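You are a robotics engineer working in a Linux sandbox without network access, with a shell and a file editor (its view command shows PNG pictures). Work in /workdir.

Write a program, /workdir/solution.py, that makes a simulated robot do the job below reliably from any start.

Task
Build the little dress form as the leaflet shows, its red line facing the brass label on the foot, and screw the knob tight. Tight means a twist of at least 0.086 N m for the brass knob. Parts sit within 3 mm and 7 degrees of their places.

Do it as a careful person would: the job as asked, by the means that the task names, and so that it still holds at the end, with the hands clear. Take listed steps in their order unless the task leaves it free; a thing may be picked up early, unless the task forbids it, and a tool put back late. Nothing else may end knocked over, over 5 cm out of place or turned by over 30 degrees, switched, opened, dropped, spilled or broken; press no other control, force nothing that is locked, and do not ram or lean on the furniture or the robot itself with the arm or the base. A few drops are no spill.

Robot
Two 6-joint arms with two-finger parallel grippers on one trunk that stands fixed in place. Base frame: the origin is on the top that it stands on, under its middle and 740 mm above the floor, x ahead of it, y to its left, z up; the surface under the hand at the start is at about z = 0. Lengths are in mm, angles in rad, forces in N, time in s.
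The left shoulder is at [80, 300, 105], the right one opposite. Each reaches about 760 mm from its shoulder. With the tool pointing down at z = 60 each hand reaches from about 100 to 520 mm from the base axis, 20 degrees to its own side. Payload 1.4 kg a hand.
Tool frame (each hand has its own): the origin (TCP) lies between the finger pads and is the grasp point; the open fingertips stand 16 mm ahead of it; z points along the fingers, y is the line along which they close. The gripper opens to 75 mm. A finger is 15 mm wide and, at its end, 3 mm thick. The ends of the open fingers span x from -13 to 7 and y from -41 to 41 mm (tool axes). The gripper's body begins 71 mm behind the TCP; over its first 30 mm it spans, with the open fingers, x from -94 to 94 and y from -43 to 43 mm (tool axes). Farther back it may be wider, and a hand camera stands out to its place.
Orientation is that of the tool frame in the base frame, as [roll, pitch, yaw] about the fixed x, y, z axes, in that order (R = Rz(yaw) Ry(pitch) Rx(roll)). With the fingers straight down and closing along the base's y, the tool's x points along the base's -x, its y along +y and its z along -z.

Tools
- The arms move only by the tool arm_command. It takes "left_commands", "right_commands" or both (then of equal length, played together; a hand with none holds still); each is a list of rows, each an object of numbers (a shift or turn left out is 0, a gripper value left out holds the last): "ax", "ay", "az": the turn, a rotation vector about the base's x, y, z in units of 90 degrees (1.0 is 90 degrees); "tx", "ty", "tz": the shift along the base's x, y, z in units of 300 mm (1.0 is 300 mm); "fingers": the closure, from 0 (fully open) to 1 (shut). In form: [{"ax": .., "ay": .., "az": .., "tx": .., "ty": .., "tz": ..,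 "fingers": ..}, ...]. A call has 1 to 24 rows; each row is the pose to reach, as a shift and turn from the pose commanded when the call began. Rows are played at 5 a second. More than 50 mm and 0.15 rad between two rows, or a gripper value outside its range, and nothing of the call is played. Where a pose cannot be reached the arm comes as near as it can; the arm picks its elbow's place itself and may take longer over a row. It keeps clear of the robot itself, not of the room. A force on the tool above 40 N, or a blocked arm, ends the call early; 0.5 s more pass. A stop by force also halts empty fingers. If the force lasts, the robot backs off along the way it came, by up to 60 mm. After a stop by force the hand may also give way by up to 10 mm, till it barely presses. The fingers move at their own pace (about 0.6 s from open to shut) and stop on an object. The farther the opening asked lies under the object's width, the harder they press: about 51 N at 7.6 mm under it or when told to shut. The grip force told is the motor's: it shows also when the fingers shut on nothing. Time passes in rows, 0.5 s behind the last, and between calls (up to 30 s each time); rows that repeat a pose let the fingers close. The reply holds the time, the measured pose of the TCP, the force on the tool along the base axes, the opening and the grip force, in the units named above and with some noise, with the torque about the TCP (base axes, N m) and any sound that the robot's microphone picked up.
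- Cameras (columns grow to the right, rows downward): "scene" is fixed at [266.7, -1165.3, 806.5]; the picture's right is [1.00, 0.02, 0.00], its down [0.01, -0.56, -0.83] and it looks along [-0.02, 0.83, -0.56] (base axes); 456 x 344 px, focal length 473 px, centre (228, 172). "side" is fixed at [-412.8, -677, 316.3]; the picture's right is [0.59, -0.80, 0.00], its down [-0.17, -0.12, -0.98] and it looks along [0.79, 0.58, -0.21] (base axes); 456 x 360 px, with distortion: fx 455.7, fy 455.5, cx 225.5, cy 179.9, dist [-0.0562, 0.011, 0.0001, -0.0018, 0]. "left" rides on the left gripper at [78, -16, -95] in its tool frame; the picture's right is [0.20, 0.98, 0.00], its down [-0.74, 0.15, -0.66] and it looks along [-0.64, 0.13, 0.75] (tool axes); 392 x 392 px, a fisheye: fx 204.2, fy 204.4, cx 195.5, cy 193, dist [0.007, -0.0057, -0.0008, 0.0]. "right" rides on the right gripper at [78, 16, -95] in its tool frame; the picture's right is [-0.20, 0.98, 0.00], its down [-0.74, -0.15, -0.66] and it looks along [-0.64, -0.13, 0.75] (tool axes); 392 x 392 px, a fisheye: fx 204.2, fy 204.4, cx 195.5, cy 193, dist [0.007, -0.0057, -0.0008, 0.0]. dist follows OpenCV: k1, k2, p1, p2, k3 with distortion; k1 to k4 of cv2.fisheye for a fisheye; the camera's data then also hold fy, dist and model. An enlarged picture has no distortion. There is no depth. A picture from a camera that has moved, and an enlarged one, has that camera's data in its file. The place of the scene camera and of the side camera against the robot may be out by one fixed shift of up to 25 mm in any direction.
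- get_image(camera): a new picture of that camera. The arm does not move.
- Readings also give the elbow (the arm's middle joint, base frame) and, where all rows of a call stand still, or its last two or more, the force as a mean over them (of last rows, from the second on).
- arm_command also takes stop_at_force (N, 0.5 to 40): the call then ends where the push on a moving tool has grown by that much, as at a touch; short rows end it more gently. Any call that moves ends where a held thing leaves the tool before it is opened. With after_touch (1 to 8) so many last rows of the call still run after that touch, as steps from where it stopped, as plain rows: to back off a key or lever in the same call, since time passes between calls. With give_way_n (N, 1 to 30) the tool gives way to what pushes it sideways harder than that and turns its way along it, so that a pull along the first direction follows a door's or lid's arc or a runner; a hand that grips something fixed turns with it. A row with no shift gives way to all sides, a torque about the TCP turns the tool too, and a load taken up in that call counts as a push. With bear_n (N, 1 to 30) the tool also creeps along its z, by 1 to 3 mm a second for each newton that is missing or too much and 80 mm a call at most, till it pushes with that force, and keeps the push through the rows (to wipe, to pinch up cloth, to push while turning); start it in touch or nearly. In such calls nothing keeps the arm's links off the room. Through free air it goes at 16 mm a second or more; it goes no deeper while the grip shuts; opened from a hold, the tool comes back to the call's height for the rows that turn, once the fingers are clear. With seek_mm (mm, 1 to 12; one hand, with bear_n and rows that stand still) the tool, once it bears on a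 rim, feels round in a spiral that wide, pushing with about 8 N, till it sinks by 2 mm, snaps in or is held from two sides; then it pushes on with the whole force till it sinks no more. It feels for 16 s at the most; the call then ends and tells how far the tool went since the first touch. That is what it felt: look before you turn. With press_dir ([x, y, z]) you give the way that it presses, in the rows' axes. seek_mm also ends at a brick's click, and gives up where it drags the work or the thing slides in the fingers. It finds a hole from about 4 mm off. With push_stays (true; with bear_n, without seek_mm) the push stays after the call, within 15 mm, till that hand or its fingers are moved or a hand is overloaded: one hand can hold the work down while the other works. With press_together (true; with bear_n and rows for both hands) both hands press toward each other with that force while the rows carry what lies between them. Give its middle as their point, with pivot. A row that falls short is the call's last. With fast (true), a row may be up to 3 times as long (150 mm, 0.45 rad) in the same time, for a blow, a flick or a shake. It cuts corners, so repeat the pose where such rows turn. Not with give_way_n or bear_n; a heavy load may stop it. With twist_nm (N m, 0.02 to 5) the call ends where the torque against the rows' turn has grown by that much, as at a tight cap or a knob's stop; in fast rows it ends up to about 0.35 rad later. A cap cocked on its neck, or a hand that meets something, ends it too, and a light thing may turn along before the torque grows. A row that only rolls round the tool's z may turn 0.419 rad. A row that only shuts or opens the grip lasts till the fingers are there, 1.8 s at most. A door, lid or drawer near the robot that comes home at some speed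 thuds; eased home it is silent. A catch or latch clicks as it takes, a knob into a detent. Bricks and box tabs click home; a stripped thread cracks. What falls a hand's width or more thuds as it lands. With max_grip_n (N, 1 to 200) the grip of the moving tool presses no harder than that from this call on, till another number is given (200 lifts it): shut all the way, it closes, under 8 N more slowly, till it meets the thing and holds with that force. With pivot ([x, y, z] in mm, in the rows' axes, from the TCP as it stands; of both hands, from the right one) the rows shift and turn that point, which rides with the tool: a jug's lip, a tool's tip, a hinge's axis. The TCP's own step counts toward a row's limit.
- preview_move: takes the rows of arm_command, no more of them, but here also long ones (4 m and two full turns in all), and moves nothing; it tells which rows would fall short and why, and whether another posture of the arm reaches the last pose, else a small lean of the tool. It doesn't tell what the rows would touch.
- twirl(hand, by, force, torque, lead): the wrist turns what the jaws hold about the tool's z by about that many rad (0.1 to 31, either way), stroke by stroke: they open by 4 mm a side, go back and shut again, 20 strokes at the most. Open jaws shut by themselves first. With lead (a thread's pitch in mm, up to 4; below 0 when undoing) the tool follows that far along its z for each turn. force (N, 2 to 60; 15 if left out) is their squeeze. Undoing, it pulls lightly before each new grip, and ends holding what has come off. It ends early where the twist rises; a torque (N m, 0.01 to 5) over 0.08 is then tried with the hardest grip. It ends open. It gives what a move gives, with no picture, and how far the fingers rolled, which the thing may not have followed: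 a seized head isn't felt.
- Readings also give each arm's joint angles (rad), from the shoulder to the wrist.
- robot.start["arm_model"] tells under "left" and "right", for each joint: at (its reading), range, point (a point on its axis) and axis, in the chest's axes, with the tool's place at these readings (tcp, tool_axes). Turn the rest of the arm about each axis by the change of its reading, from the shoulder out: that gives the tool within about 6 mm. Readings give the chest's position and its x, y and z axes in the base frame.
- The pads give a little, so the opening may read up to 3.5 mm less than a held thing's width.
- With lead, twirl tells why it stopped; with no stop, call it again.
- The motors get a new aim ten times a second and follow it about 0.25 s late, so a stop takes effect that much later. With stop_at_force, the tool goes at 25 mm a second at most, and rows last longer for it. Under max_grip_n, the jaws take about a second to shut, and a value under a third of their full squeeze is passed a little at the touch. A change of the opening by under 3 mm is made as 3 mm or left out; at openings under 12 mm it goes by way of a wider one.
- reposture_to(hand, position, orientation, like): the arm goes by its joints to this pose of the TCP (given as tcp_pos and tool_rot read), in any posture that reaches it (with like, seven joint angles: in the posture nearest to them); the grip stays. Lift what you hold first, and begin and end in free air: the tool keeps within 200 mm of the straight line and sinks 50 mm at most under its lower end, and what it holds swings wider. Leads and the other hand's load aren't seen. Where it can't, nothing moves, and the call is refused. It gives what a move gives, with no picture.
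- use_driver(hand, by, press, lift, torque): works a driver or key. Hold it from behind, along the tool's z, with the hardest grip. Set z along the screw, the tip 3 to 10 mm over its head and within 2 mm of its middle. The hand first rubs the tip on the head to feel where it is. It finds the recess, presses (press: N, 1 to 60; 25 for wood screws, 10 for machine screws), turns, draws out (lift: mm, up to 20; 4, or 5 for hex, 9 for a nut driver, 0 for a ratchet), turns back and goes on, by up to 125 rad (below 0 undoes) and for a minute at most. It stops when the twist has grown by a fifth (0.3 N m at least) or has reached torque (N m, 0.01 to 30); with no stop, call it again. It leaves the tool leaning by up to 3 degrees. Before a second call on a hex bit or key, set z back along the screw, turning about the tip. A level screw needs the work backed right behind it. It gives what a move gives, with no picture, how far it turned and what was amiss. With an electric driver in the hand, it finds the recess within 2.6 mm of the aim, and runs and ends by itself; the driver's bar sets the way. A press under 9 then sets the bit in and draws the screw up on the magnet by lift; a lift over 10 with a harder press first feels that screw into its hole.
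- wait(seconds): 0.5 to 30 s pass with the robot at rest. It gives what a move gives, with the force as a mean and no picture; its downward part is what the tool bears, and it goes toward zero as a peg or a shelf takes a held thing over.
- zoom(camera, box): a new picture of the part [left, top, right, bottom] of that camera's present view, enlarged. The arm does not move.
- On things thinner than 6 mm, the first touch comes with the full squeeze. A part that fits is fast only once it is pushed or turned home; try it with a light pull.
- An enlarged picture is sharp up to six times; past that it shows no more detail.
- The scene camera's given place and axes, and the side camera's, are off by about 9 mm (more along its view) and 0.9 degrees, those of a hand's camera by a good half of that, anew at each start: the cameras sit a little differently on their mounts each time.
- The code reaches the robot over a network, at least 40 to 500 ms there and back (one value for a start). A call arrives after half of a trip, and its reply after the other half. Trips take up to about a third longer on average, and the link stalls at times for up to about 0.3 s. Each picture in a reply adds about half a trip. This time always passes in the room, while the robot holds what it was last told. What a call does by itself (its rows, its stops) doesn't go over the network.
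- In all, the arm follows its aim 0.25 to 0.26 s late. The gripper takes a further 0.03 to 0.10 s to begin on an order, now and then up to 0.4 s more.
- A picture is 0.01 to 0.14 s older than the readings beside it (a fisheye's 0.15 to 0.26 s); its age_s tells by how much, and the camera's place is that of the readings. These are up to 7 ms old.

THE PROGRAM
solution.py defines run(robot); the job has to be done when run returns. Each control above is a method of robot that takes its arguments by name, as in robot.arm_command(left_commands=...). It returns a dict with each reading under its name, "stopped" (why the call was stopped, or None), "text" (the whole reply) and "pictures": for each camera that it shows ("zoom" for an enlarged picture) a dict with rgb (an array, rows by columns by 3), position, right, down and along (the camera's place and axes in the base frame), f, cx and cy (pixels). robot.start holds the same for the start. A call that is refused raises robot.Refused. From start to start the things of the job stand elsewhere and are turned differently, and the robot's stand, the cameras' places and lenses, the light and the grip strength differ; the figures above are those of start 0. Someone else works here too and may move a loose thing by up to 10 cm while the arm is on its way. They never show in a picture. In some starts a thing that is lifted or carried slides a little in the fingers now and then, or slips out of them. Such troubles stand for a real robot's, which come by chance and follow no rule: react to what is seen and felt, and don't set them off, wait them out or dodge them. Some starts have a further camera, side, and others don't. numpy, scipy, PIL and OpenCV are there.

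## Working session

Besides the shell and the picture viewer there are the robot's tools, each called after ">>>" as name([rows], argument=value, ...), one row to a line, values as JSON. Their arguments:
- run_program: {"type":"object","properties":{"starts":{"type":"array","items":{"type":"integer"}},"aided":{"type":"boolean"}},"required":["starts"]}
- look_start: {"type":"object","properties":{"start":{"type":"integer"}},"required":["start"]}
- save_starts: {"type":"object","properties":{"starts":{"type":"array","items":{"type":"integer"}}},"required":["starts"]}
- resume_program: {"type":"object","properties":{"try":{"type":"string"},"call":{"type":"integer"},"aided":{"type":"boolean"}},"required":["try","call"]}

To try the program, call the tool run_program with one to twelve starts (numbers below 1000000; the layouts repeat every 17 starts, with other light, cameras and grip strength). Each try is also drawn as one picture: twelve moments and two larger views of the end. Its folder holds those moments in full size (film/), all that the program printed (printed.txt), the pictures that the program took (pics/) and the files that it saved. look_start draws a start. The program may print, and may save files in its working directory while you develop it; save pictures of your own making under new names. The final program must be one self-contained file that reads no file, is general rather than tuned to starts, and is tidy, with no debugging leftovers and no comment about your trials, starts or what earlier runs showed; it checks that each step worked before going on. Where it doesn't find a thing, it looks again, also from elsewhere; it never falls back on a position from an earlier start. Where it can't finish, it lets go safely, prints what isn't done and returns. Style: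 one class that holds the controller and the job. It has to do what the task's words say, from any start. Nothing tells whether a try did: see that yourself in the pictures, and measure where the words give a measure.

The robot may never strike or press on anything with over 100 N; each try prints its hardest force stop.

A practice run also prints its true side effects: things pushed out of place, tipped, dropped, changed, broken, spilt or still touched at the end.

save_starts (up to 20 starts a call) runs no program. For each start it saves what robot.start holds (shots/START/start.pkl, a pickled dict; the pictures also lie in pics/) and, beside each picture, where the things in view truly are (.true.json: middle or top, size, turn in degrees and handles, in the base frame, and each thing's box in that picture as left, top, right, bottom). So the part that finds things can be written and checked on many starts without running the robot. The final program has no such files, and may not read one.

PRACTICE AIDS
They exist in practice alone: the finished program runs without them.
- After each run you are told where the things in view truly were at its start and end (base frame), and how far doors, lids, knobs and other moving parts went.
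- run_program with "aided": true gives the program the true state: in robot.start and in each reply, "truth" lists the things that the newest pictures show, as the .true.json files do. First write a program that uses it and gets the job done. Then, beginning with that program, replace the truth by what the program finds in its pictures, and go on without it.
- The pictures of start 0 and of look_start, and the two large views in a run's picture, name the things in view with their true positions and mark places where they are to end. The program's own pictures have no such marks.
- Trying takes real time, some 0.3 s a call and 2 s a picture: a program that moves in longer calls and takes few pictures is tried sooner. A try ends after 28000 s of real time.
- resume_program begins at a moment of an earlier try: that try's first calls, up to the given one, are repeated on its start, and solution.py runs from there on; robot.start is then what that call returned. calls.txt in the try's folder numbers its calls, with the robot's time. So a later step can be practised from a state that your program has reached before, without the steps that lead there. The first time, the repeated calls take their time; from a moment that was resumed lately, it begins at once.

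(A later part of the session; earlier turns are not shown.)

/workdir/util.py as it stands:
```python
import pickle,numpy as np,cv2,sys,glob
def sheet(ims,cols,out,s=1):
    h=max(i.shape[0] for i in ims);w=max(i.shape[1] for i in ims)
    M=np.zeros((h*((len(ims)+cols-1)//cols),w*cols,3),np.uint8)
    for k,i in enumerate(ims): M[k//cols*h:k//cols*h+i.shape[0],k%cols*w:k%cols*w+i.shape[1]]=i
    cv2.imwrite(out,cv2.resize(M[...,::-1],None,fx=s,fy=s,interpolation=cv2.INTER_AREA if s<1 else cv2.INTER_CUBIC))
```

```bash
cd /workdir && cat dev/trace.py dev/full.py dev/r1.py mk mkr lg; ls tries 2>/dev/null | tail -15; ls
```

```text
import time
LOG=open('log.txt','w',buffering=1)
VIEWS=open('views.pkl','wb')
def log(*a): print(*a,file=LOG)
class Counted:
    def __init__(s,robot): s._r=robot;s.truth={};s.calls=0;s.start=robot.start;s.Refused=robot.Refused
    def __getattr__(s,k):
        def f(**a):
            s.calls+=1;r=getattr(s._r,k)(**a)
            if k in('zoom','get_image'): s.truth.update({short(t['name']):t for t in r.get('truth') or []})
            return r
        return f
SKIP=('send','take_reading','settle','robot','reading','last','fits','tried','shapes','finger','palm','line','views','older','used')
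class Traced(DressForm):
    def __init__(s,robot):
        super().__init__(Counted(robot))
        if 'STATE' in globals():
            import base64,zlib
            s.robot.calls,d=pickle.loads(zlib.decompress(base64.b64decode(STATE)));s.__dict__.update(d);s.upset|=set(s.rested)
    def mark(s):
        import zlib
        open('state%d.pkl'%s.robot.calls,'wb').write(zlib.compress(pickle.dumps((s.robot.calls,{k:v for k,v in s.__dict__.items() if k not in SKIP}))));return '#%d'%s.robot.calls
    depth=0;shots=0;keep=True;fits=[];last=None;line=[]
    def say(s,*a):
        s.flush();log('%6.0f'%s.reading['clock'],' '*s.depth+' '.join(str(x) for x in a))
    def flush(s,keep=0):
        if s.last is not None: s.last.fits,s.last.line=s.fits,s.line;s.older=s.older+[s.last]
        s.last=None;s.fits=[];s.line=[]
        while len(s.older)>keep:
            p=s.older[0];s.older=s.older[1:]
            if s.keep: cv2.imwrite('p%03d.jpg'%p.shot,drawn(p,p.fits)[...,::-1],[1,88])
            log('      ',' '*s.depth+'p%03d'%p.shot,' '.join(p.line))
    older=[]
    def picture(s,hand,points=None):
        s.flush(1);s.shots+=1;s.last=super().picture(hand,points);s.last.shot=s.shots;s.last.call=s.robot.calls;s.line=[hand[0]];return s.last
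    def match(s,*a):
        f=super().match(*a);s.tried.append(f);return f
    tried=[];record=True
    def measure(s,name,hand,picture,least=0.55,fine=False):
        shape='stud' if fine and name=='shoulder' and name in s.built else None;s.tried=[];s.used=None;s.jumped=False
        if s.record:
            frame,J=s.in_view(name,hand);ids={id(x):(n,i) for n,v in s.shapes.items() for i,x in enumerate(v) if n!='stud'};ids[id(s.finger)]='finger';ids[id(s.palm)]='palm'
            rec=(picture.call,name,shape,hand,name in s.holder,frame,J@s.cov@J.T,[(ids[id(x)],b.astype(np.float32),g) for x,b,g in s.blockers(hand,shape or name)],s.arms[hand].table,s.leeway(name))
        s.inside=True;r=super().measure(name,hand,picture,least,fine);s.inside=False
        f=s.used or max([f for f in s.tried if f],key=lambda f:f.quality,default=None)
        if f and s.record and picture.lens is None: pickle.dump(rec+(f.quality,f.change),VIEWS);VIEWS.flush()
        if f:
            if picture is s.last: s.fits=[g for g in s.fits if getattr(g,'name',0)!=name]+[f]
            else: picture.fits=[g for g in picture.fits if getattr(g,'name',0)!=name]+[f]
            f.name=name;(s.line if picture is s.last else picture.line).append('%s%s %.2f'%({True:'~' if s.jumped else '',False:'!',None:'?'}[r],(shape or name)[:4],f.quality))
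        return r
    inside=False
    def doubt(s,name,spread):
        s.jumped=s.inside;super().doubt(name,spread)
    def absorb(s,fit,J):
        s.used=fit;super().absorb(fit,J)
    def take_reading(s,reply):
        super().take_reading(reply)
        if reply.get('stopped'): s.say('STOPPED',reply['stopped'])
        if 'out of reach' in reply['text']: s.say('OUT OF REACH')
        for l in reply['text'].split('\n'):
            if 'sound' in l.lower() or 'heard' in l.lower(): s.say('SOUND',l[:150])
    def rel(s,name):
        return (step_of(inverse(s.seat(name)[0])@s.part(name)[0]@at(yaw=0 if name not in ROUND+('plate',) else -np.round(yaw_of(inverse(s.seat(name)[0])@s.part(name)[0])/(15*DEG))*15*DEG))*[1,1,1,57.3,57.3,57.3])
    def watch(s,name,hands):
        r=super().watch(name,hands);t=s.robot.truth;e=''
        if name in KEYED[1:] and name in t and PEG[name] in t: e='yawerr %s %.0f'%(name,(s.rel(name)[5]-t[name]['yaw']+t[PEG[name]]['yaw']+90)%180-90)
        s.say('watch',r,s.rel(name),'F',s.reading[hands[0]+'_contact_force'],e);return r
    def seek_on_stack(s,name,hands):
        super().seek_on_stack(name,hands);s.say('seated',name in s.poses and s.seated(name),name in s.poses and s.rel(name))
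    def set_jaws(s,hand,gap,force=200):
        r=super().set_jaws(hand,gap,force)
        if force<100: s.say('gap',s.gap(hand),s.reading[hand+'_finger_force'])
        return r
    def press(s,hand,*a,**k):
        r=super().press(hand,*a,**k);n=[n for n in s.holder if s.holder[n]==hand];s.say('press',a[1:],k or '','%.1f'%r,n and 'foot' in s.poses and s.rel(n[0]),'F',s.reading[hand+'_contact_force']);return r
    def glide(s,hand,tool,pace=15.,**k):
        r=super().glide(hand,tool,pace,**k);n=[n for n in s.holder if s.holder[n]==hand]
        if pace==3 or not r: s.say('glide',r,n and 'foot' in s.poses and s.rel(n[0]),'F',s.reading[hand+'_contact_force'])
        return r
    def plan(s,name):
        m=s.mark();p=super().plan(name)
        s.say('plan',name,m,s.poses[name][:3,3],p and '%s tilt %d w %.0f score %.2f'%(p.hand,180-tilt_of(p.grip)/DEG,p.width,p.score),p and p.way,p and p.way=='table' and p.place[:2,3]);return p
def traced(name,always):
    f=getattr(DressForm,name)
    def g(s,*a,**k):
        if always: s.say(name,*[x for x in a if isinstance(x,str)],s.mark());s.depth+=1
        r=f(s,*a,**k)
        if always: s.depth-=1
        if r is False or (r is None and name in('viewpoint','route')): s.say(name,'FAILED',*[x for x in a if isinstance(x,str)])
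        return r
    setattr(Traced,name,g)
for n in 'pick set_down put_on lose survey screw hand_over put_aside examine'.split():
    if hasattr(DressForm,n): traced(n,True)
for n in 'move settle align lower still_held take_view route confirm'.split():
    if hasattr(DressForm,n): traced(n,False)
def logged(name,fmt):
    f=getattr(DressForm,name)
    def g(s,*a,**k):
        r=f(s,*a,**k);x=fmt(s,r,a,k)
        if x: s.say(name,*x)
        return r
    setattr(Traced,name,g)
logged('knob_gap',lambda s,r,a,k:['%.2f'%r,s.poses['knob'][:3,3],len(a[0])])
def true_offsets(s):
    t=s.robot.truth
    if not all(n in t for n in KEYED+['foot']): return ''
    F=at(*t['foot']['centre'],yaw=t['foot']['yaw']*DEG);o=[]
    for n in KEYED:
        P=np.vstack([x.points for x in s.shapes[n]]);o.append((inverse(F)@at(*t[n]['centre'],yaw=t[n]['yaw']*DEG)@at(y=-(P[:,1].min()+P[:,1].max())/2))[:2,3])
    return 'true %s max %.1f yaws %s'%(o[-1],np.hypot(*np.array(o).T).max(),[int((t[n]['yaw']-t['foot']['yaw']+(90 if n=='plate' else 180))%(180 if n=='plate' else 360)-(90 if n=='plate' else 180)) for n in KEYED])
logged('inspect',lambda s,r,a,k:['twists',np.round(r[1]/DEG,1),r[0][-1],'max %.1f'%np.hypot(*r[0].T).max(),true_offsets(s)])
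logged('swing',lambda s,r,a,k:'twist_nm' in k and [r,s.reading[a[0]+'_wrist_torque'],s.reading[a[0]+'_contact_force'],s.mark()])
traced('straighten',True)
def _fit_anew(s,name,spot,hand,picture):
    s.tried=[];t=DressForm.fit_anew(s,name,spot,hand,picture)
    if t.quality>.5: s.fits.append(t.fit)
    s.line.append('<%s %d,%d q%.2f t%d%s>'%(name[:4],*spot,t.quality,tilt_of(t.seed)/DEG,'L'*int(t.slack.any())));return t
Traced.fit_anew=_fit_anew
logged('map_table',lambda s,r,a,k:[s.wall,np.array(s.cards).tolist()])
_move=Traced.move
def _move2(s,hand,goal,pace=40.):
    r=_move(s,hand,goal,pace)
    if r:
        e=s.arms[hand].errors;d=(true_tool(hand,s.arms[hand].angles,e)-true_tool(hand,goal,e))[:3,3]
        if np.linalg.norm(d)>7: s.say('arrive',hand,d)
    return r
Traced.move=_move2

def _front(s,name,hand,picture):
    r=DressForm.front_shown(s,name,hand,picture)
    solid,frame,bl=s.shapes[name][0],s.in_view(name,hand)[0],s.blockers(hand,name)
    line=np.flatnonzero((solid.paints==PAINT['red'])&(np.roll(solid.paints,1)==PAINT['cream']));o=[]
    for faces in(line,line-20):
        st=s.colours_on(solid,faces,np.arange(-7,8),frame,picture,bl,.55);o+=[np.sort(st[...,2])[:,10]-st[:,3:12,2].min(1),(likeness(st,PAINT['cream'],16)>.5).sum(1)]
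    e=inverse(frame)[:3,3];s.say('front',name,r,'sq %.2f d %d'%(unit(e)[1],np.linalg.norm(e)),*o);return r
Traced.front_shown=_front
logged('meeting',lambda s,r,a,k:[r and 'score %.0f w %.0f tilt %d at %s'%(r.score,r.width,180-tilt_of(r.grip)/DEG,tool_at(s.holder[a[0]],r.offer)[:3,3])])

def truths(s):
    return {short(t['name']):t for cam in ('scene',) for t in s.robot.get_image(camera=cam).get('truth',[])}
class Full(Traced):
    def lose(s,name):
        t=truths(s).get(name);s.say('TRUE',name,'held' if name in s.holder else '',s.part(name)[0][:3,3],t and (t['centre'],t['yaw'],'tilt',t['tilt']));super().lose(name)
def run(robot):
    s=Full(robot);t=time.process_time()
    for step in (s.build,s.withdraw):
        try: step()
        except (Unfinished,robot.Refused) as e: print('NOT DONE',e);s.say('NOT DONE',e)
    s.say('end',s.mark(),'cpu %d'%(time.process_time()-t))
def run(robot):
    s=Full(robot);n=len(s.built)
    for name in list(s.holder): s.still_held(name)
    try:
        if s.holder and RESUME_PUT: s.put_on(*s.holder)
        for _ in range(12):
            if len(s.built)<=n: s.advance(ORDER[len(s.built)])
    except (Unfinished,robot.Refused) as e: print('NOT DONE',e);s.say('NOT DONE',e)
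    s.say('end',s.mark())
RESUME_PUT=True
#!/bin/bash
cat src/[a-z]_*.py "$@" > solution.py
#!/bin/bash
# mkr RUN START CALL files...
d=$(printf 'runs/%03d_start%s' $1 $2); c=$3; shift 3
./mk "$@"; echo "STATE='$(base64 -w0 $d/state$c.pkl)'" >> solution.py
#!/bin/bash
# lg RUN START [pattern]
grep -v '^ *p[0-9]' $(printf 'runs/%03d_start%s' $1 $2)/log.txt | grep -E "${3:-.}" | cut -c1-${W:-125}
D.pkl
ba0.py
ba1.py
cand.npy
depth.pkl
dev
e1.py
e2.py
ed.py
fixk.py
geo.pkl
k1.py
k2.py
k3.py
k4.py
kin.pkl
kin.py
kin2.py
kin3.py
kin4.pkl
kin4.py
kin5.py
kin6.py
lg
lines.pkl
log.txt
maps.py
mk
mkr
mont.py
off.py
paint.pkl
pcol.py
pics
qs.py
res.pkl
runs
sh.py
shots
show.py
sim.py
solution.py
src
src_ctx7
src_ctx8
st.py
start0
t1.py
t10.py
t11.py
t12.py
t13.py
t14.py
t15.py
t16.py
t17.py
t18.py
t19.py
t2.py
t20.py
t21.py
t22.py
t23.py
t24.py
t25.py
t3.py
t4.py
t5.py
t6.py
t7.py
t8.py
t9.py
tab.py
util.py
v
views.pkl
```

```bash
cd /workdir && for k in 57 59; do echo == $k; ./lg 52 $k | tail -60; done
```

```text
== 57
  1809  gap 20.9 28.9
  1811 put_on knob #1249
  1811  move FAILED right
  1811  move FAILED right
  1819  arrive right [-1.14 -6.13 -3.2 ]
  1820  arrive right [  1.15   1.6  -15.23]
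  1824  watch False [  4.5    3.84 -10.04  -3.51 -24.1   -3.21] F [0.6, -0.7, -1.5] 
  1824  watch False [  8.54   2.85 -13.16  -3.65 -24.55  -2.5 ] F [0.6, -0.7, -1.5] 
  1824  align FAILED knob
  1829 put_aside knob #1263
  1832  set_down knob #1264
  1844   press (4, 2)  9.0 [  80.48  174.87 -280.66   38.35  -91.04   11.87] F [-0.8, 0.7, 0.9]
  1845   press (4, 2)  3.6 [  80.32  174.67 -284.31   38.33  -90.96   11.84] F [0.5, 0.0, 7.8]
  1850 plan knob #1275 [320.87 -12.78  13.58] right tilt 102 w 22 score 0.63 stack False
  1850 pick knob #1275
  1855  move FAILED right
  1855  move FAILED right
  1857  TRUE knob  [320.87 -12.78  13.58] ([312.0, 44.0, 11.0], -163.0, 'tilt', 103)
  1857  lose knob #1282
  1857 pick FAILED knob
  1860 move FAILED right
  1860 move FAILED right
  1873 arrive right [-5.63  7.22  4.66]
  1877 seated False [ 0.11 -0.02 73.34 -8.7   2.41 -0.04]
  1877 plan knob #1295 [184.85 150.35 358.42] right tilt 72 w 22 score 0.98 stack False
  1877 pick knob #1295
  1884  arrive left [ 2.17  3.09 -8.61]
  1892  arrive right [-2.08  5.92 -9.71]
  1892  TRUE knob  [184.85 150.35 358.42] ([312.0, 44.0, 11.0], -163.0, 'tilt', 103)
  1892  lose knob #1302
  1892 pick FAILED knob
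  1899 arrive right [-4.78  2.09  4.72]
  1906 plan knob #1308 [312.59  26.43  13.26] right tilt 105 w 22 score 0.62 stack False
  1906 pick knob #1308
  1916  move FAILED right
  1916  move FAILED right
  1927  TRUE knob  [313.8   25.32  13.81] ([312.0, 44.0, 11.0], -163.0, 'tilt', 103)
  1927  lose knob #1322
  1927  confirm FAILED right knob
  1930 pick FAILED knob
  1943 arrive right [-4.61  3.03  7.13]
  1947 seated False False
  1970 arrive left [-2.49 -9.35  2.68]
  1973 arrive right [ 6.36 -3.95 -8.69]
  2009 seated False False
  2013 plan knob #1373 [311.11  28.11  11.49] right tilt 105 w 22 score 0.62 stack False
  2013 pick knob #1373
  2019  arrive left [-0.8  -2.27  7.69]
  2021  move FAILED right
  2021  move FAILED right
  2032  TRUE knob  [312.46  26.87  12.91] ([312.0, 44.0, 11.0], -163.0, 'tilt', 103)
  2032  lose knob #1386
  2032  confirm FAILED right knob
  2035 pick FAILED knob
  2035 NOT DONE the knob does not go on
  2038 arrive left [ 2.53  2.04 -7.51]
  2040 move FAILED right
  2040 move FAILED right
  2047 arrive right [-4.67  3.74  3.65]
  2047 end #1393 cpu 212
== 59
  1705  swing True [-0.07, -0.03, 0.06] [-2.6, 0.5, -0.2] #976
  1712  knob_gap 3.92 [404.66   4.46 285.39] 2
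  1718  gap 21.1 27.5
  1723  swing True [-0.04, -0.04, 0.02] [-1.3, -1.3, -0.7] #983
  1730  knob_gap 3.54 [404.63   4.57 285.  ] 2
  1736  gap 20.9 26.5
  1742  swing True [-0.03, -0.02, 0.01] [-2.5, -0.2, -0.5] #990
  1749  knob_gap 3.33 [404.82   4.45 284.8 ] 2
  1755  gap 20.9 26.2
  1761  swing True [-0.1, -0.04, 0.09] [-3.5, -0.5, 0.5] #997
  1768  knob_gap 3.12 [404.78   4.23 284.6 ] 2
  1773  gap 20.7 25.8
  1781  swing True [-0.08, 0.01, 0.04] [-1.8, -0.4, 0.6] #1004
  1788  knob_gap 2.85 [404.71   4.27 284.33] 2
  1794  gap 20.7 26.7
  1802  swing True [-0.06, 0.0, 0.04] [-2.9, 0.4, 0.3] #1011
  1809  knob_gap 2.61 [404.74   4.23 284.11] 2
  1814  gap 20.9 26.4
  1820  swing True [-0.05, 0.01, 0.05] [-1.8, -0.6, -1.1] #1018
  1827  knob_gap 2.40 [404.72   4.25 283.91] 2
  1833  gap 20.9 26.9
  1839  swing True [-0.07, -0.03, 0.03] [-2.0, -0.1, -0.3] #1025
  1846  knob_gap 2.22 [404.7    4.51 283.72] 2
  1852  gap 21.1 26.3
  1860  swing True [-0.08, -0.03, 0.06] [-2.0, -0.5, 0.1] #1032
  1867  knob_gap 2.09 [404.63   4.68 283.61] 2
  1873  gap 21.1 26.3
  1880  swing True [-0.06, -0.01, 0.03] [-2.8, 0.2, 0.1] #1039
  1888  knob_gap 1.71 [404.69   4.74 283.2 ] 2
  1893  gap 21.1 27.2
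  1900  swing True [-0.08, 0.0, 0.01] [-2.2, -0.2, -0.6] #1046
  1907  knob_gap 1.47 [404.75   4.85 282.97] 2
  1913  gap 21.1 26.1
  1918  swing True [-0.07, 0.03, 0.05] [-2.8, -1.0, -2.0] #1053
  1925  knob_gap 1.40 [404.82   4.98 282.9 ] 2
  1931  gap 21.1 27.1
  1936  swing True [-0.07, -0.03, 0.06] [-3.0, -0.3, 0.2] #1060
  1943  knob_gap 1.12 [404.9    4.86 282.63] 2
  1949  gap 21.1 26.8
  1955  swing True [-0.05, -0.04, 0.09] [-1.7, 0.3, 0.5] #1067
  1962  knob_gap 0.97 [404.83   5.34 282.42] 2
  1968  gap 21.3 26.9
  1973  swing True [-0.06, -0.01, 0.03] [-2.1, -0.9, -2.5] #1074
  1981  knob_gap 0.65 [404.85   5.38 282.12] 2
  1986  gap 21.1 27.3
  1992  swing True [-0.05, -0.04, 0.06] [-2.7, -0.5, -1.6] #1081
  1999  knob_gap 0.22 [404.59   5.12 281.7 ] 2
  2005  gap 21.1 26.5
  2010  STOPPED stopped in row 12 (left hand): the torque grew by the amount asked; the commanded pose is now the measured on
  2011  swing False [-0.04, 0.02, 0.16] [-0.5, 0.7, -0.6] #1089
  2018  knob_gap 0.29 [404.54   5.14 281.77] 2
  2024  gap 27.7 27.0
  2030  STOPPED stopped in row 21 (left hand): the torque grew by the amount asked; the commanded pose is now the measured on
  2031  swing False [-0.01, 0.02, 0.27] [-1.8, 0.3, -0.1] #1098
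  2037 straighten left #1101
  2044  arrive left [-5.54 -3.82  2.8 ]
  2046  arrive right [ 5.56 -2.51 -3.87]
  2093  arrive left [-7.18 -1.79  5.32]
  2120  NOT DONE the stack cannot be seen for the last check
  2124  end #1144 cpu 144
```

```bash
cd /workdir && W=150 ./lg 52 57 | grep -n "" | sed -n '/put_on disc/,$p' | head -90
```

```text
229:  1040 put_on disc #714
230:  1044  STOPPED stopped in row 5 (left hand): the held thing left the tool; the commanded pose is now the measured one
231:  1044  SOUND heard: thud
232:  1045  move FAILED left
233:  1050  TRUE disc held [184.67 151.12 304.78] ([322.0, 28.0, 5.0], -80.0, 'tilt', 0)
234:  1050  lose disc #721
235:  1052  still_held FAILED disc
236:  1063 arrive left [ 1.33  0.86 10.38]
237:  1063 seated False False
238:  1072 plan disc #735 [319.23  25.2   -0.  ] right tilt 48 w 31 score 0.27 stack False
239:  1072 pick disc #735
240:  1096  gap 29.7 28.7
241:  1098 put_on disc #748
242:  1110  watch True [-0.86 -6.61 43.34 -1.25 -0.34  1.43] F [-0.5, 0.7, 1.3] 
243:  1121  press (2, 2)  6.4 [ 0.88  0.31 25.24 -0.07  0.06  0.13] F [0.5, 2.2, 1.9]
244:  1130  press (2, 2)  5.1 [ 0.96 -0.18 23.88  0.5  -0.32 -0.12] F [0.6, 3.2, 2.9]
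245:  1130  watch True [ 0.52 -0.7  22.56  0.11 -0.23  0.73] F [0.6, 3.2, 2.9] 
246:  1142  press (2, 2)  4.8 [-0.15  0.59 23.46  0.3  -0.41 -0.05] F [0.0, 3.0, 2.9]
247:  1142  watch True [-0.24  0.19 22.72  0.09 -0.2   0.73] F [0.0, 3.0, 2.9] 
248:  1144  press (3, 2)  7.5 [ 0.77  0.1  15.24  0.1  -0.15  0.79] F [0.4, 3.0, 2.2]
249:  1146  press (5, 3)  14.0 [ 0.7   0.49  1.25  0.16 -0.09  0.73] F [0.4, 2.0, 2.7]
250:  1147  press (2, 3)  -0.1 [-0.63  0.46  1.41  0.15  0.75  0.75] F [0.9, 3.0, 2.7]
251:  1151  seated True [-0.59  0.46  0.66  0.51 -1.27 -0.2 ]
252:  1151 plan knob #788 [394.27 233.59  10.69] left tilt 51 w 22 score 0.36 table [ 336.3  -100.91]
253:  1151 pick knob #788
254:  1159  arrive right [-6.05  2.22  5.55]
255:  1175  gap 20.7 27.4
256:  1177 set_down knob #802
257:  1190  press (4, 2)  9.8 [ 193.63  229.9  -267.35   66.25  -62.11    3.34] F [-0.9, -0.5, 1.2]
258:  1192  press (4, 2)  0.1 [ 194.95  231.37 -267.21   66.67  -62.53    3.28] F [0.1, 0.5, 2.1]
259:  1196 plan knob #813 [ 336.3  -100.91   10.71] right tilt 69 w 22 score 0.92 stack False
260:  1196 pick knob #813
261:  1204  arrive left [-4.21 -3.59  5.88]
262:  1205  move FAILED right
263:  1222  gap 20.7 29.0
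264:  1223 put_on knob #829
265:  1223  move FAILED right
266:  1237  watch True [ 1.84 -0.73 32.45 -0.31 -0.77 -0.19] F [0.5, 1.2, 1.2] 
267:  1242  press (2, 2)  4.9 [ 0.48 -0.61 13.09  0.06 -0.37  0.17] F [0.2, 2.0, 0.9]
268:  1247  press (2, 2)  6.3 [ 0.77  0.13 12.91  0.09 -0.33 -0.1 ] F [0.8, 1.6, 1.1]
269:  1256  press (2, 2)  5.6 [ 0.42 -0.65 12.65  0.15 -0.47  0.12] F [1.3, 2.6, 0.6]
270:  1260  press (2, 2)  6.2 [ 0.63 -0.08 12.88  0.   -0.17  0.03] F [0.7, 1.7, 1.1]
271:  1264  watch True [-0.63 -0.79 18.7   0.02 -0.    0.25] F [1.3, 2.2, 1.8] 
272:  1277  press (2, 2)  4.9 [ 0.58 -0.81 13.5  -0.07 -0.22  0.26] F [1.4, 1.9, 1.6]
273:  1282  press (2, 2)  5.2 [ 0.43 -0.   13.58  0.01 -0.27  0.04] F [0.9, 2.2, 1.2]
274:  1282  watch True [ 0.03 -0.28 14.95 -0.01 -0.27 -0.01] F [0.9, 2.2, 1.2] 
275:  1283  press (3, 2)  6.9 [ 0.47 -0.83  8.08 -0.1  -0.07 -0.  ] F [0.5, 2.1, 1.0]
276:  1284  glide True [ 0.36 -0.82  7.99 -0.11  0.   -0.01] F [0.1, 1.4, 1.6]
277:  1285  press (2, 2)  0.4 [ 0.16 -0.81  7.71 -0.19  0.7   0.04] F [-0.1, 1.8, 1.5]
278:  1285  watch False [-0.71 -0.53  6.92 -0.39 -0.39  0.99] F [-0.1, 1.8, 1.5] 
279:  1285  lower FAILED knob
280:  1291  watch True [-0.38  0.14  6.59  0.38 -0.18  2.27] F [0.2, -0.4, -0.9] 
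281:  1300  press (2, 2)  2.5 [ 0.62  0.31 15.5   0.11 -0.08  0.09] F [-1.2, 2.1, 1.5]
282:  1308  press (2, 2)  2.7 [-0.1  -0.08 15.64  0.08  0.08 -0.07] F [0.8, 2.5, 0.1]
283:  1308  watch False [-1.09 -4.67 12.53 -1.45  2.22  5.32] F [0.8, 2.5, 0.1] 
284:  1308  watch False [-0.5  -2.75 11.3  -2.21  2.31  4.46] F [0.8, 2.5, 0.1] 
285:  1308  align FAILED knob
286:  1312 put_aside knob #900
287:  1316  set_down knob #901
288:  1323   arrive right [ 2.18  7.44 -2.33]
289:  1328   press (4, 2)  1.3 [ 156.83  231.22 -281.8    73.53  -45.54   -5.33] F [-0.5, 0.6, 0.6]
290:  1332 plan knob #911 [ 337.65 -103.5    10.72] right tilt 69 w 22 score 0.92 stack False
291:  1332 pick knob #911
292:  1337  arrive right [-0.27  1.39  8.3 ]
293:  1337  move FAILED right
294:  1339  TRUE knob  [ 337.65 -103.5    10.72] ([334.0, -87.0, 11.0], 177.0, 'tilt', 103)
295:  1339  lose knob #918
296:  1339 pick FAILED knob
297:  1339 move FAILED right
298:  1350 plan knob #925 [ 330.72 -102.96   13.57] right tilt 93 w 22 score 0.64 stack False
299:  1350 pick knob #925
300:  1353  move FAILED right
301:  1354  move FAILED right
302:  1354  move FAILED right
303:  1370  gap 20.7 28.9
304:  1371 put_on knob #940
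305:  1371  move FAILED right
306:  1371  move FAILED right
307:  1378  arrive right [ 0.56 -2.18 -9.03]
308:  1380  arrive right [-0.73 -1.99 -8.79]
309:  1384  watch False [ 2.47 -0.56 27.63  0.72 -1.37 -0.75] F [1.5, 1.5, 0.3] 
310:  1384  watch False [ 2.41 -0.44 27.6   0.77 -1.57 -2.08] F [1.5, 1.5, 0.3] 
311:  1384  align FAILED knob
312:  1388 put_aside knob #954
313:  1392  set_down knob #955
314:  1392   move FAILED right
315:  1392   move FAILED right
316:  1403   press (4, 2)  4.5 [ 160.77  221.83 -286.23   20.17  -98.44    9.78] F [-0.4, -0.2, 4.1]
317:  1405   glide False [] F [-0.5, 1.1, 5.0]
318:  1407 plan knob #965 [ 330.75 -104.75   13.41] right tilt 93 w 22 score 0.64 stack False
```

```bash
cd /workdir && ls runs/052_start59 | grep -v -E '^(p[0-9]|state)'; tail -75 runs/052_start59/log.txt | cut -c1-150
```

```text
calls.txt
film
film.png
log.txt
pics
printed.txt
solution.py
views.pkl
  1867  knob_gap 2.09 [404.63   4.68 283.61] 2
  1873  gap 21.1 26.3
  1880  swing True [-0.06, -0.01, 0.03] [-2.8, 0.2, 0.1] #1039
        p301 l disc 1.00 neck 1.00 knob 0.88
        p302 r disc 1.00 neck 0.88 knob 1.00
  1888  knob_gap 1.71 [404.69   4.74 283.2 ] 2
  1893  gap 21.1 27.2
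  1900  swing True [-0.08, 0.0, 0.01] [-2.2, -0.2, -0.6] #1046
        p303 l disc 1.00 neck 1.00 knob 0.88
        p304 r disc 0.90 neck 0.92 knob 1.00
  1907  knob_gap 1.47 [404.75   4.85 282.97] 2
  1913  gap 21.1 26.1
  1918  swing True [-0.07, 0.03, 0.05] [-2.8, -1.0, -2.0] #1053
        p305 l disc 1.00 neck 1.00 knob 0.82
        p306 r disc 0.90 neck 0.88 knob 1.00
  1925  knob_gap 1.40 [404.82   4.98 282.9 ] 2
  1931  gap 21.1 27.1
  1936  swing True [-0.07, -0.03, 0.06] [-3.0, -0.3, 0.2] #1060
        p307 l disc 0.99 neck 1.00 knob 0.74
        p308 r disc 1.00 neck 0.92 knob 1.00
  1943  knob_gap 1.12 [404.9    4.86 282.63] 2
  1949  gap 21.1 26.8
  1955  swing True [-0.05, -0.04, 0.09] [-1.7, 0.3, 0.5] #1067
        p309 l disc 0.99 neck 1.00 knob 0.82
        p310 r disc 1.00 neck 0.92 knob 1.00
  1962  knob_gap 0.97 [404.83   5.34 282.42] 2
  1968  gap 21.3 26.9
  1973  swing True [-0.06, -0.01, 0.03] [-2.1, -0.9, -2.5] #1074
        p311 l disc 1.00 neck 1.00 knob 0.83
        p312 r disc 1.00 neck 1.00 knob 1.00
  1981  knob_gap 0.65 [404.85   5.38 282.12] 2
  1986  gap 21.1 27.3
  1992  swing True [-0.05, -0.04, 0.06] [-2.7, -0.5, -1.6] #1081
        p313 l disc 0.99 neck 1.00 knob 0.84
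        p314 r disc 1.00 neck 0.97 knob 1.00
  1999  knob_gap 0.22 [404.59   5.12 281.7 ] 2
  2005  gap 21.1 26.5
  2010  STOPPED stopped in row 12 (left hand): the torque grew by the amount asked; the commanded pose is now the measured one
  2011  swing False [-0.04, 0.02, 0.16] [-0.5, 0.7, -0.6] #1089
        p315 l disc 0.99 neck 1.00 knob 0.78
        p316 r disc 1.00 neck 0.95 knob 1.00
  2018  knob_gap 0.29 [404.54   5.14 281.77] 2
  2024  gap 27.7 27.0
  2030  STOPPED stopped in row 21 (left hand): the torque grew by the amount asked; the commanded pose is now the measured one
  2031  swing False [-0.01, 0.02, 0.27] [-1.8, 0.3, -0.1] #1098
  2037 straighten left #1101
  2044  arrive left [-5.54 -3.82  2.8 ]
  2046  arrive right [ 5.56 -2.51 -3.87]
        p317 r ~foot 0.85
        p318 r !plat 0.36 !seat 0.26 !hip 0.39
        p319 r !wais 0.59 midr 0.55
        p320 r !bust 0.70 !shou 0.48
        p321 l foot 0.79
        p322 l !plat 0.36 !seat 0.41 !hip 0.68
        p323 l !wais 0.53 midr 0.72
        p324 l bust 0.63 !shou 0.52
        p325 r foot 0.84
        p326 r !plat 0.40 !seat 0.33 !hip 0.37
        p327 r wais 0.68 midr 0.97
        p328 r ~bust 0.96 !shou 0.55
        p329 l foot 0.79
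        p330 l !plat 0.27 !seat 0.34 !hip 0.67
        p331 l wais 0.99 midr 0.99
        p332 l bust 0.99 !shou 0.49
  2093  arrive left [-7.18 -1.79  5.32]
        p333 r foot 0.83
        p334 r !plat 0.41 !seat 0.34 hip 0.60
        p335 r wais 0.99 midr 0.99
        p336 r bust 0.98 !shou 0.63
        p337 l foot 0.80
        p338 l !plat 0.44 !seat 0.64 hip 0.94
        p339 l wais 0.98 midr 0.98
        p340 l bust 0.99 shou 0.97
  2120  NOT DONE the stack cannot be seen for the last check
  2124  end #1144 cpu 144
```

```bash
cd /workdir && cat sh.py; python sh.py 52_59 313 314 315 316 317 318 321 322; sed -n '1085,1101p' runs/052_start59/calls.txt | cut -c1-200
```

```text
import sys,glob,cv2
from util import sheet
ims=[];d=None
for a in sys.argv[1:]:
    if '_' in a: d='runs/%03d_start%s'%(int(a.split('_')[0]),a.split('_')[1])
    else: ims.append(cv2.imread('%s/p%03d.jpg'%(d,int(a)))[...,::-1])
sheet(ims,min(3,len(ims)) if len(ims)!=4 else 2,'v/a.png',0.66 if len(ims)>2 else 1)
1085 2000.1 s zoom
1086 2001.8 s arm_command
1087 2004.8 s arm_command
1088 2010.1 s arm_command
1089 2011.2 s reposture_to
1090 2013.5 s arm_command
1091 2015.2 s arm_command
1092 2017.9 s arm_command
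1093 2018.2 s zoom
1094 2019.0 s zoom
1095 2020.7 s arm_command
1096 2023.5 s arm_command
1097 2029.9 s arm_command
1098 2031.0 s reposture_to
1099 2033.3 s arm_command
1100 2034.9 s arm_command
1101 2037.2 s arm_command
```

View /workdir/v/a.png

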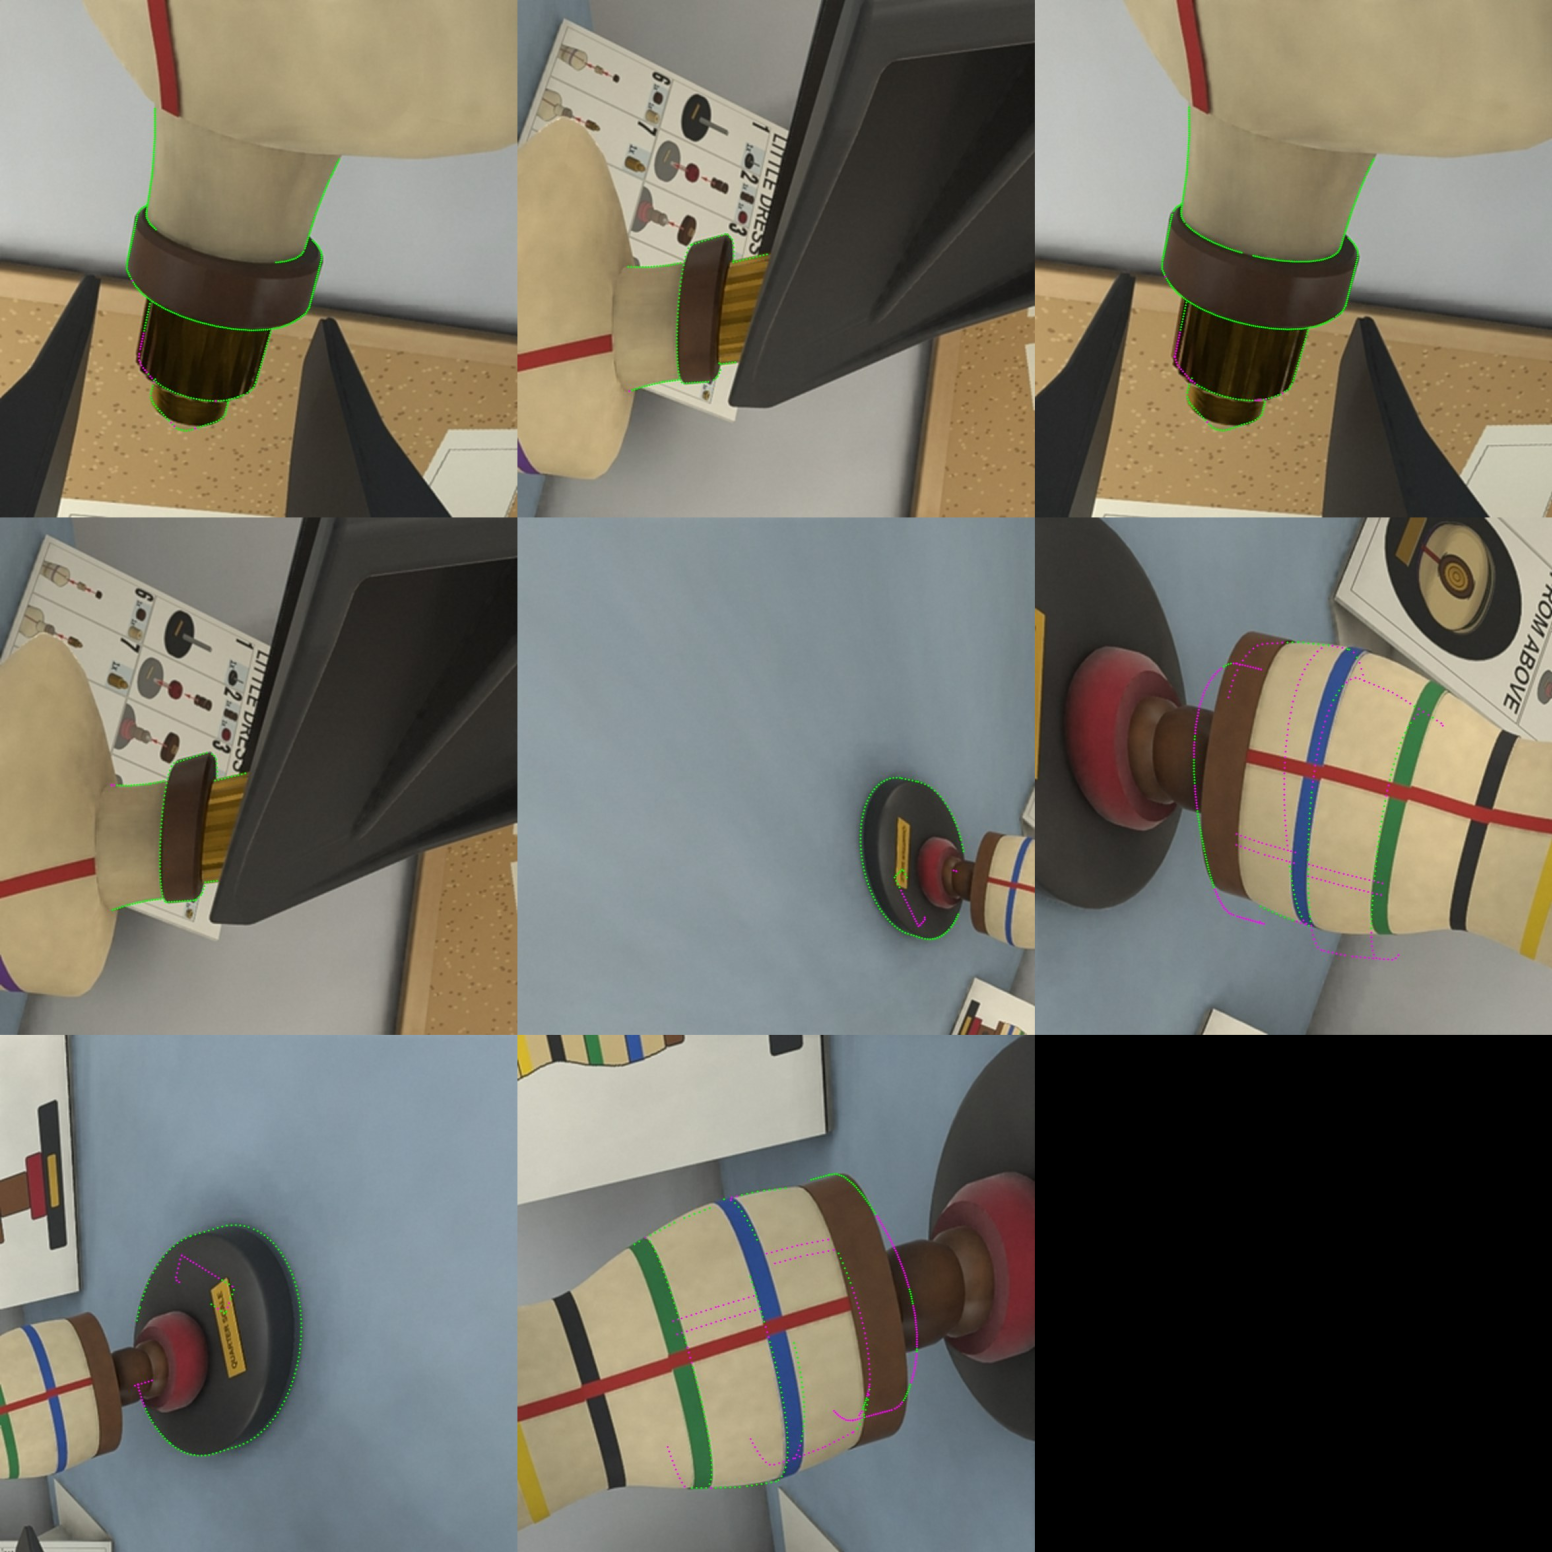

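```bash
cd /workdir && grep -n -B8 -A8 'lower FAILED knob' runs/052_start57/log.txt | head -40 | cut -c1-150; echo; W=150 ./lg 52 61 | tail -32
```

```text
515-        p242 l knob 1.00 shou 0.97 knob 0.97 stud 0.94
516-  1282  watch True [ 0.03 -0.28 14.95 -0.01 -0.27 -0.01] F [0.9, 2.2, 1.2] 
517-  1283  press (3, 2)  6.9 [ 0.47 -0.83  8.08 -0.1  -0.07 -0.  ] F [0.5, 2.1, 1.0]
518-  1284  glide True [ 0.36 -0.82  7.99 -0.11  0.   -0.01] F [0.1, 1.4, 1.6]
519-  1285  press (2, 2)  0.4 [ 0.16 -0.81  7.71 -0.19  0.7   0.04] F [-0.1, 1.8, 1.5]
520-        p243 r knob 0.92 knob 0.90
521-        p244 l knob 1.00 shou 0.98 knob 1.00
522-  1285  watch False [-0.71 -0.53  6.92 -0.39 -0.39  0.99] F [-0.1, 1.8, 1.5] 
523:  1285  lower FAILED knob
524-        p245 r knob 0.93 knob 0.92 stud 0.85
525-        p246 l knob 1.00 shou 1.00 knob 1.00
526-  1291  watch True [-0.38  0.14  6.59  0.38 -0.18  2.27] F [0.2, -0.4, -0.9] 
527-  1300  press (2, 2)  2.5 [ 0.62  0.31 15.5   0.11 -0.08  0.09] F [-1.2, 2.1, 1.5]
528-  1308  press (2, 2)  2.7 [-0.1  -0.08 15.64  0.08  0.08 -0.07] F [0.8, 2.5, 0.1]
529-        p247 r knob 0.90 !shou 0.43 knob 0.89 !stud 0.29
530-        p248 l knob 1.00 ~shou 0.84 knob 1.00 ?stud 0.53
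531-  1308  watch False [-1.09 -4.67 12.53 -1.45  2.22  5.32] F [0.8, 2.5, 0.1] 

  1763  press (4, 2)  -0.2 [ -35.67  184.67 -223.11   -0.02   -0.03  -15.13] F [-1.1, 0.6, 2.6]
  1770 plan shoulder #965 [240.   0.   0.] right tilt 51 w 6 score 0.53 stack False
  1770 pick shoulder #965
  1790  gap 4.4 30.4
  1792 put_on shoulder #978
  1802  take_view FAILED left
  1802  watch True [ 0.64  1.42 37.72 -0.39  0.19 -0.13] F [-0.8, -2.1, -3.2] yawerr shoulder -1
  1812  press (2, 2)  5.2 [-0.3  -0.24  9.16  0.36 -0.04  0.06] F [0.3, 2.6, 1.6]
  1818  press (2, 2)  4.7 [-0.02 -0.45 10.95  0.24 -0.32  0.11] F [1.0, 3.9, 2.0]
  1818  watch True [-0.07 -0.6  11.24  0.02 -0.18 -0.3 ] F [1.0, 3.9, 2.0] yawerr shoulder -1
  1821  press (3, 2)  8.0 [-0.33  0.1   3.25 -0.04 -0.2  -0.42] F [0.0, 2.9, 1.6]
  1822  press (2, 3)  2.2 [-0.61 -0.82  1.13 -0.51 -0.   -0.37] F [0.8, 3.3, 0.9]
  1824  press (2, 3)  0.9 [-0.66 -0.91  0.27 -0.94  0.21 -0.37] F [-0.6, 2.3, 3.0]
  1829  seated True [ 0.13 -0.12 -0.28 -0.01  0.04 -0.43]
  1829 plan neck #1000 [425.9  112.9   -0.01] left tilt 48 w 29 score 0.36 stack False
  1829 pick neck #1000
  1839  arrive right [-4.93  4.29  7.85]
  1858  gap 27.0 29.0
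  1860 put_on neck #1014
  1878  watch True [ 0.53  0.68 61.85  0.25 -0.86 -0.11] F [-1.2, -0.4, -1.6] 
  1889  press (2, 2)  5.3 [-0.61  0.11 42.9  -0.05 -0.04  0.27] F [-0.7, 0.8, 0.7]
  1895  press (2, 2)  4.2 [ 0.04 -0.04 42.48 -0.07  0.1  -0.02] F [1.0, 0.4, 0.1]
  1895  watch True [-0.21 -0.2  43.83  0.28  0.28 -0.06] F [1.0, 0.4, 0.1] 
  1898  press (3, 2)  8.6 [-0.83  0.09 35.26  0.22  0.28  0.15] F [-1.2, -0.3, 0.5]
  1901  press (6, 3)  17.2 [-0.2  -0.5  18.06  0.29  0.27  0.13] F [0.4, -0.2, 1.2]
  1903  press (6, 3)  17.6 [ 0.08 -0.21  0.44  0.16  0.25  0.08] F [0.3, 0.0, 1.3]
  1905  glide False [] F [-0.2, -0.8, 0.8]
  1908  seated True [ 0.02 -0.38  0.15 -0.05 -0.03  0.23]
  1908 plan disc #1042 [160.47 251.3    0.02] None None None
  1908 NOT DONE neither hand can bring the disc to the stack
  1927 arrive right [-3.13  2.48  6.98]
  1927 end #1047 cpu 118
```

```bash
cd /workdir && sed -n '/put_on knob/,$p' runs/052_start64/log.txt | grep -v ' gap 2' | cut -c1-140 | (head -30; echo ...; tail -60)
```

```text
  1076 put_on knob #754
  1076  move FAILED left
  1076  move FAILED left
        p220 l
  1084  arrive left [ 4.24 -0.69 -8.69]
        p221 l knob 0.95
        p222 l knob 0.99 shou 0.73 knob 0.98 stud 0.98
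        p223 r knob 1.00 shou 0.99 knob 1.00 stud 0.91
  1091  watch True [-0.36  3.42 30.88 -2.03  0.62 -0.26] F [-0.8, -0.7, 0.7] 
  1097  press (2, 2)  6.2 [-0.68  0.42 13.37 -0.1   0.31  0.13] F [0.0, -0.9, 0.4]
  1104  press (2, 2)  6.2 [-0.51  0.36 13.04 -0.04  0.09  0.15] F [-0.2, 0.4, 1.3]
  1108  press (2, 2)  5.2 [-0.21  0.55 14.24 -0.22 -0.06  0.08] F [-0.2, -1.4, 0.6]
  1115  press (2, 2)  5.3 [ 0.3   0.12 14.03 -0.07  0.03 -0.24] F [-0.5, 0.5, 0.6]
        p224 l knob 0.96 shou 0.99 knob 0.97 stud 1.00
        p225 r knob 1.00 shou 0.97 knob 1.00 stud 0.87
  1115  watch True [-0.74 -0.12 16.4   0.18 -0.05  0.15] F [-0.5, 0.5, 0.6] 
  1120  press (2, 2)  5.3 [-0.21  0.04 13.18 -0.25 -0.04  0.14] F [0.0, -0.3, 0.8]
        p226 l knob 0.95 shou 0.98 knob 0.95 stud 1.00
        p227 r knob 1.00 shou 0.96 knob 1.00 stud 0.90
  1120  watch True [-0.6  -0.48 15.49 -0.18  0.07 -0.2 ] F [0.0, -0.3, 0.8] 
  1126  press (2, 2)  5.1 [-0.01  0.05 13.17 -0.12  0.04  0.02] F [-0.7, -0.2, 0.1]
        p228 l knob 0.95 shou 0.99 knob 0.93 stud 1.00
        p229 r knob 1.00 shou 0.94 knob 1.00 stud 0.70
  1126  watch True [-0.59 -0.31 14.44 -0.02  0.11  0.22] F [-0.7, -0.2, 0.1] 
  1128  press (3, 2)  7.7 [-0.41 -0.21  6.78  0.09  0.06  0.32] F [0.8, 0.2, 0.2]
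  1129  press (3, 3)  0.4 [-0.15  0.61  6.6   1.62 -0.48  0.31] F [-0.5, 0.0, 1.0]
        p230 l knob 0.97
        p231 r shou 1.00 knob 0.86
  1133  seated True [-0.05 -0.31  6.01  0.36 -0.02 -1.4 ]
  1133 screw right #802
...
7 r wais 0.98 midr 0.96
        p308 r bust 0.89 shou 0.65
  1688  inspect twists [ -4.2  -2.6  -4.8  -7.2  -9.4 -11.5 -12.9] [ 1.79 27.44] max 27.5 true [ 1.38 33.96] max 34.0 yaws [0, -2, -4, -6, -
        p309 r !disc 0.22 !neck 0.20 !knob 0.25
        p310 r !disc 0.21 !neck 0.19 !knob 0.27
        p311 r !disc 0.57 !neck 0.51 !knob 0.26
  1696  NOT DONE the knob is not seen on its stud
  1707  end #1050 cpu 128
```

```bash
cd /workdir && sed -n '/screw right/,$p' runs/052_start64/log.txt | grep -v ' gap 2' | cut -c1-190 | (head -14; echo ...; tail -52)
```

```text
  1133 screw right #802
  1140  arrive left [ 6.55  5.34 -2.94]
        p232 r disc 0.99 neck 0.99 knob 0.99
  1144  knob_gap 5.79 [296.6  235.58 287.69] 1
        p233 r disc 0.97 neck 1.00 knob 1.00
        p234 l disc 0.99 neck 0.92 knob 0.95
  1153  knob_gap 6.26 [295.81 236.82 288.04] 2
  1164  swing True [-0.03, -0.04, 0.03] [-0.9, -3.0, -0.4] #814
        p235 r disc 0.98 neck 1.00 knob 0.99
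        p236 l disc 1.00 neck 0.95 knob 0.97
  1170  knob_gap 5.97 [294.88 237.91 287.78] 2
  1182  swing True [-0.01, -0.03, 0.06] [-0.5, -3.4, -2.1] #821
        p237 r disc 0.99 neck 1.00 knob 0.99
        p238 l disc 1.00 neck 0.98 knob 0.96
...
```

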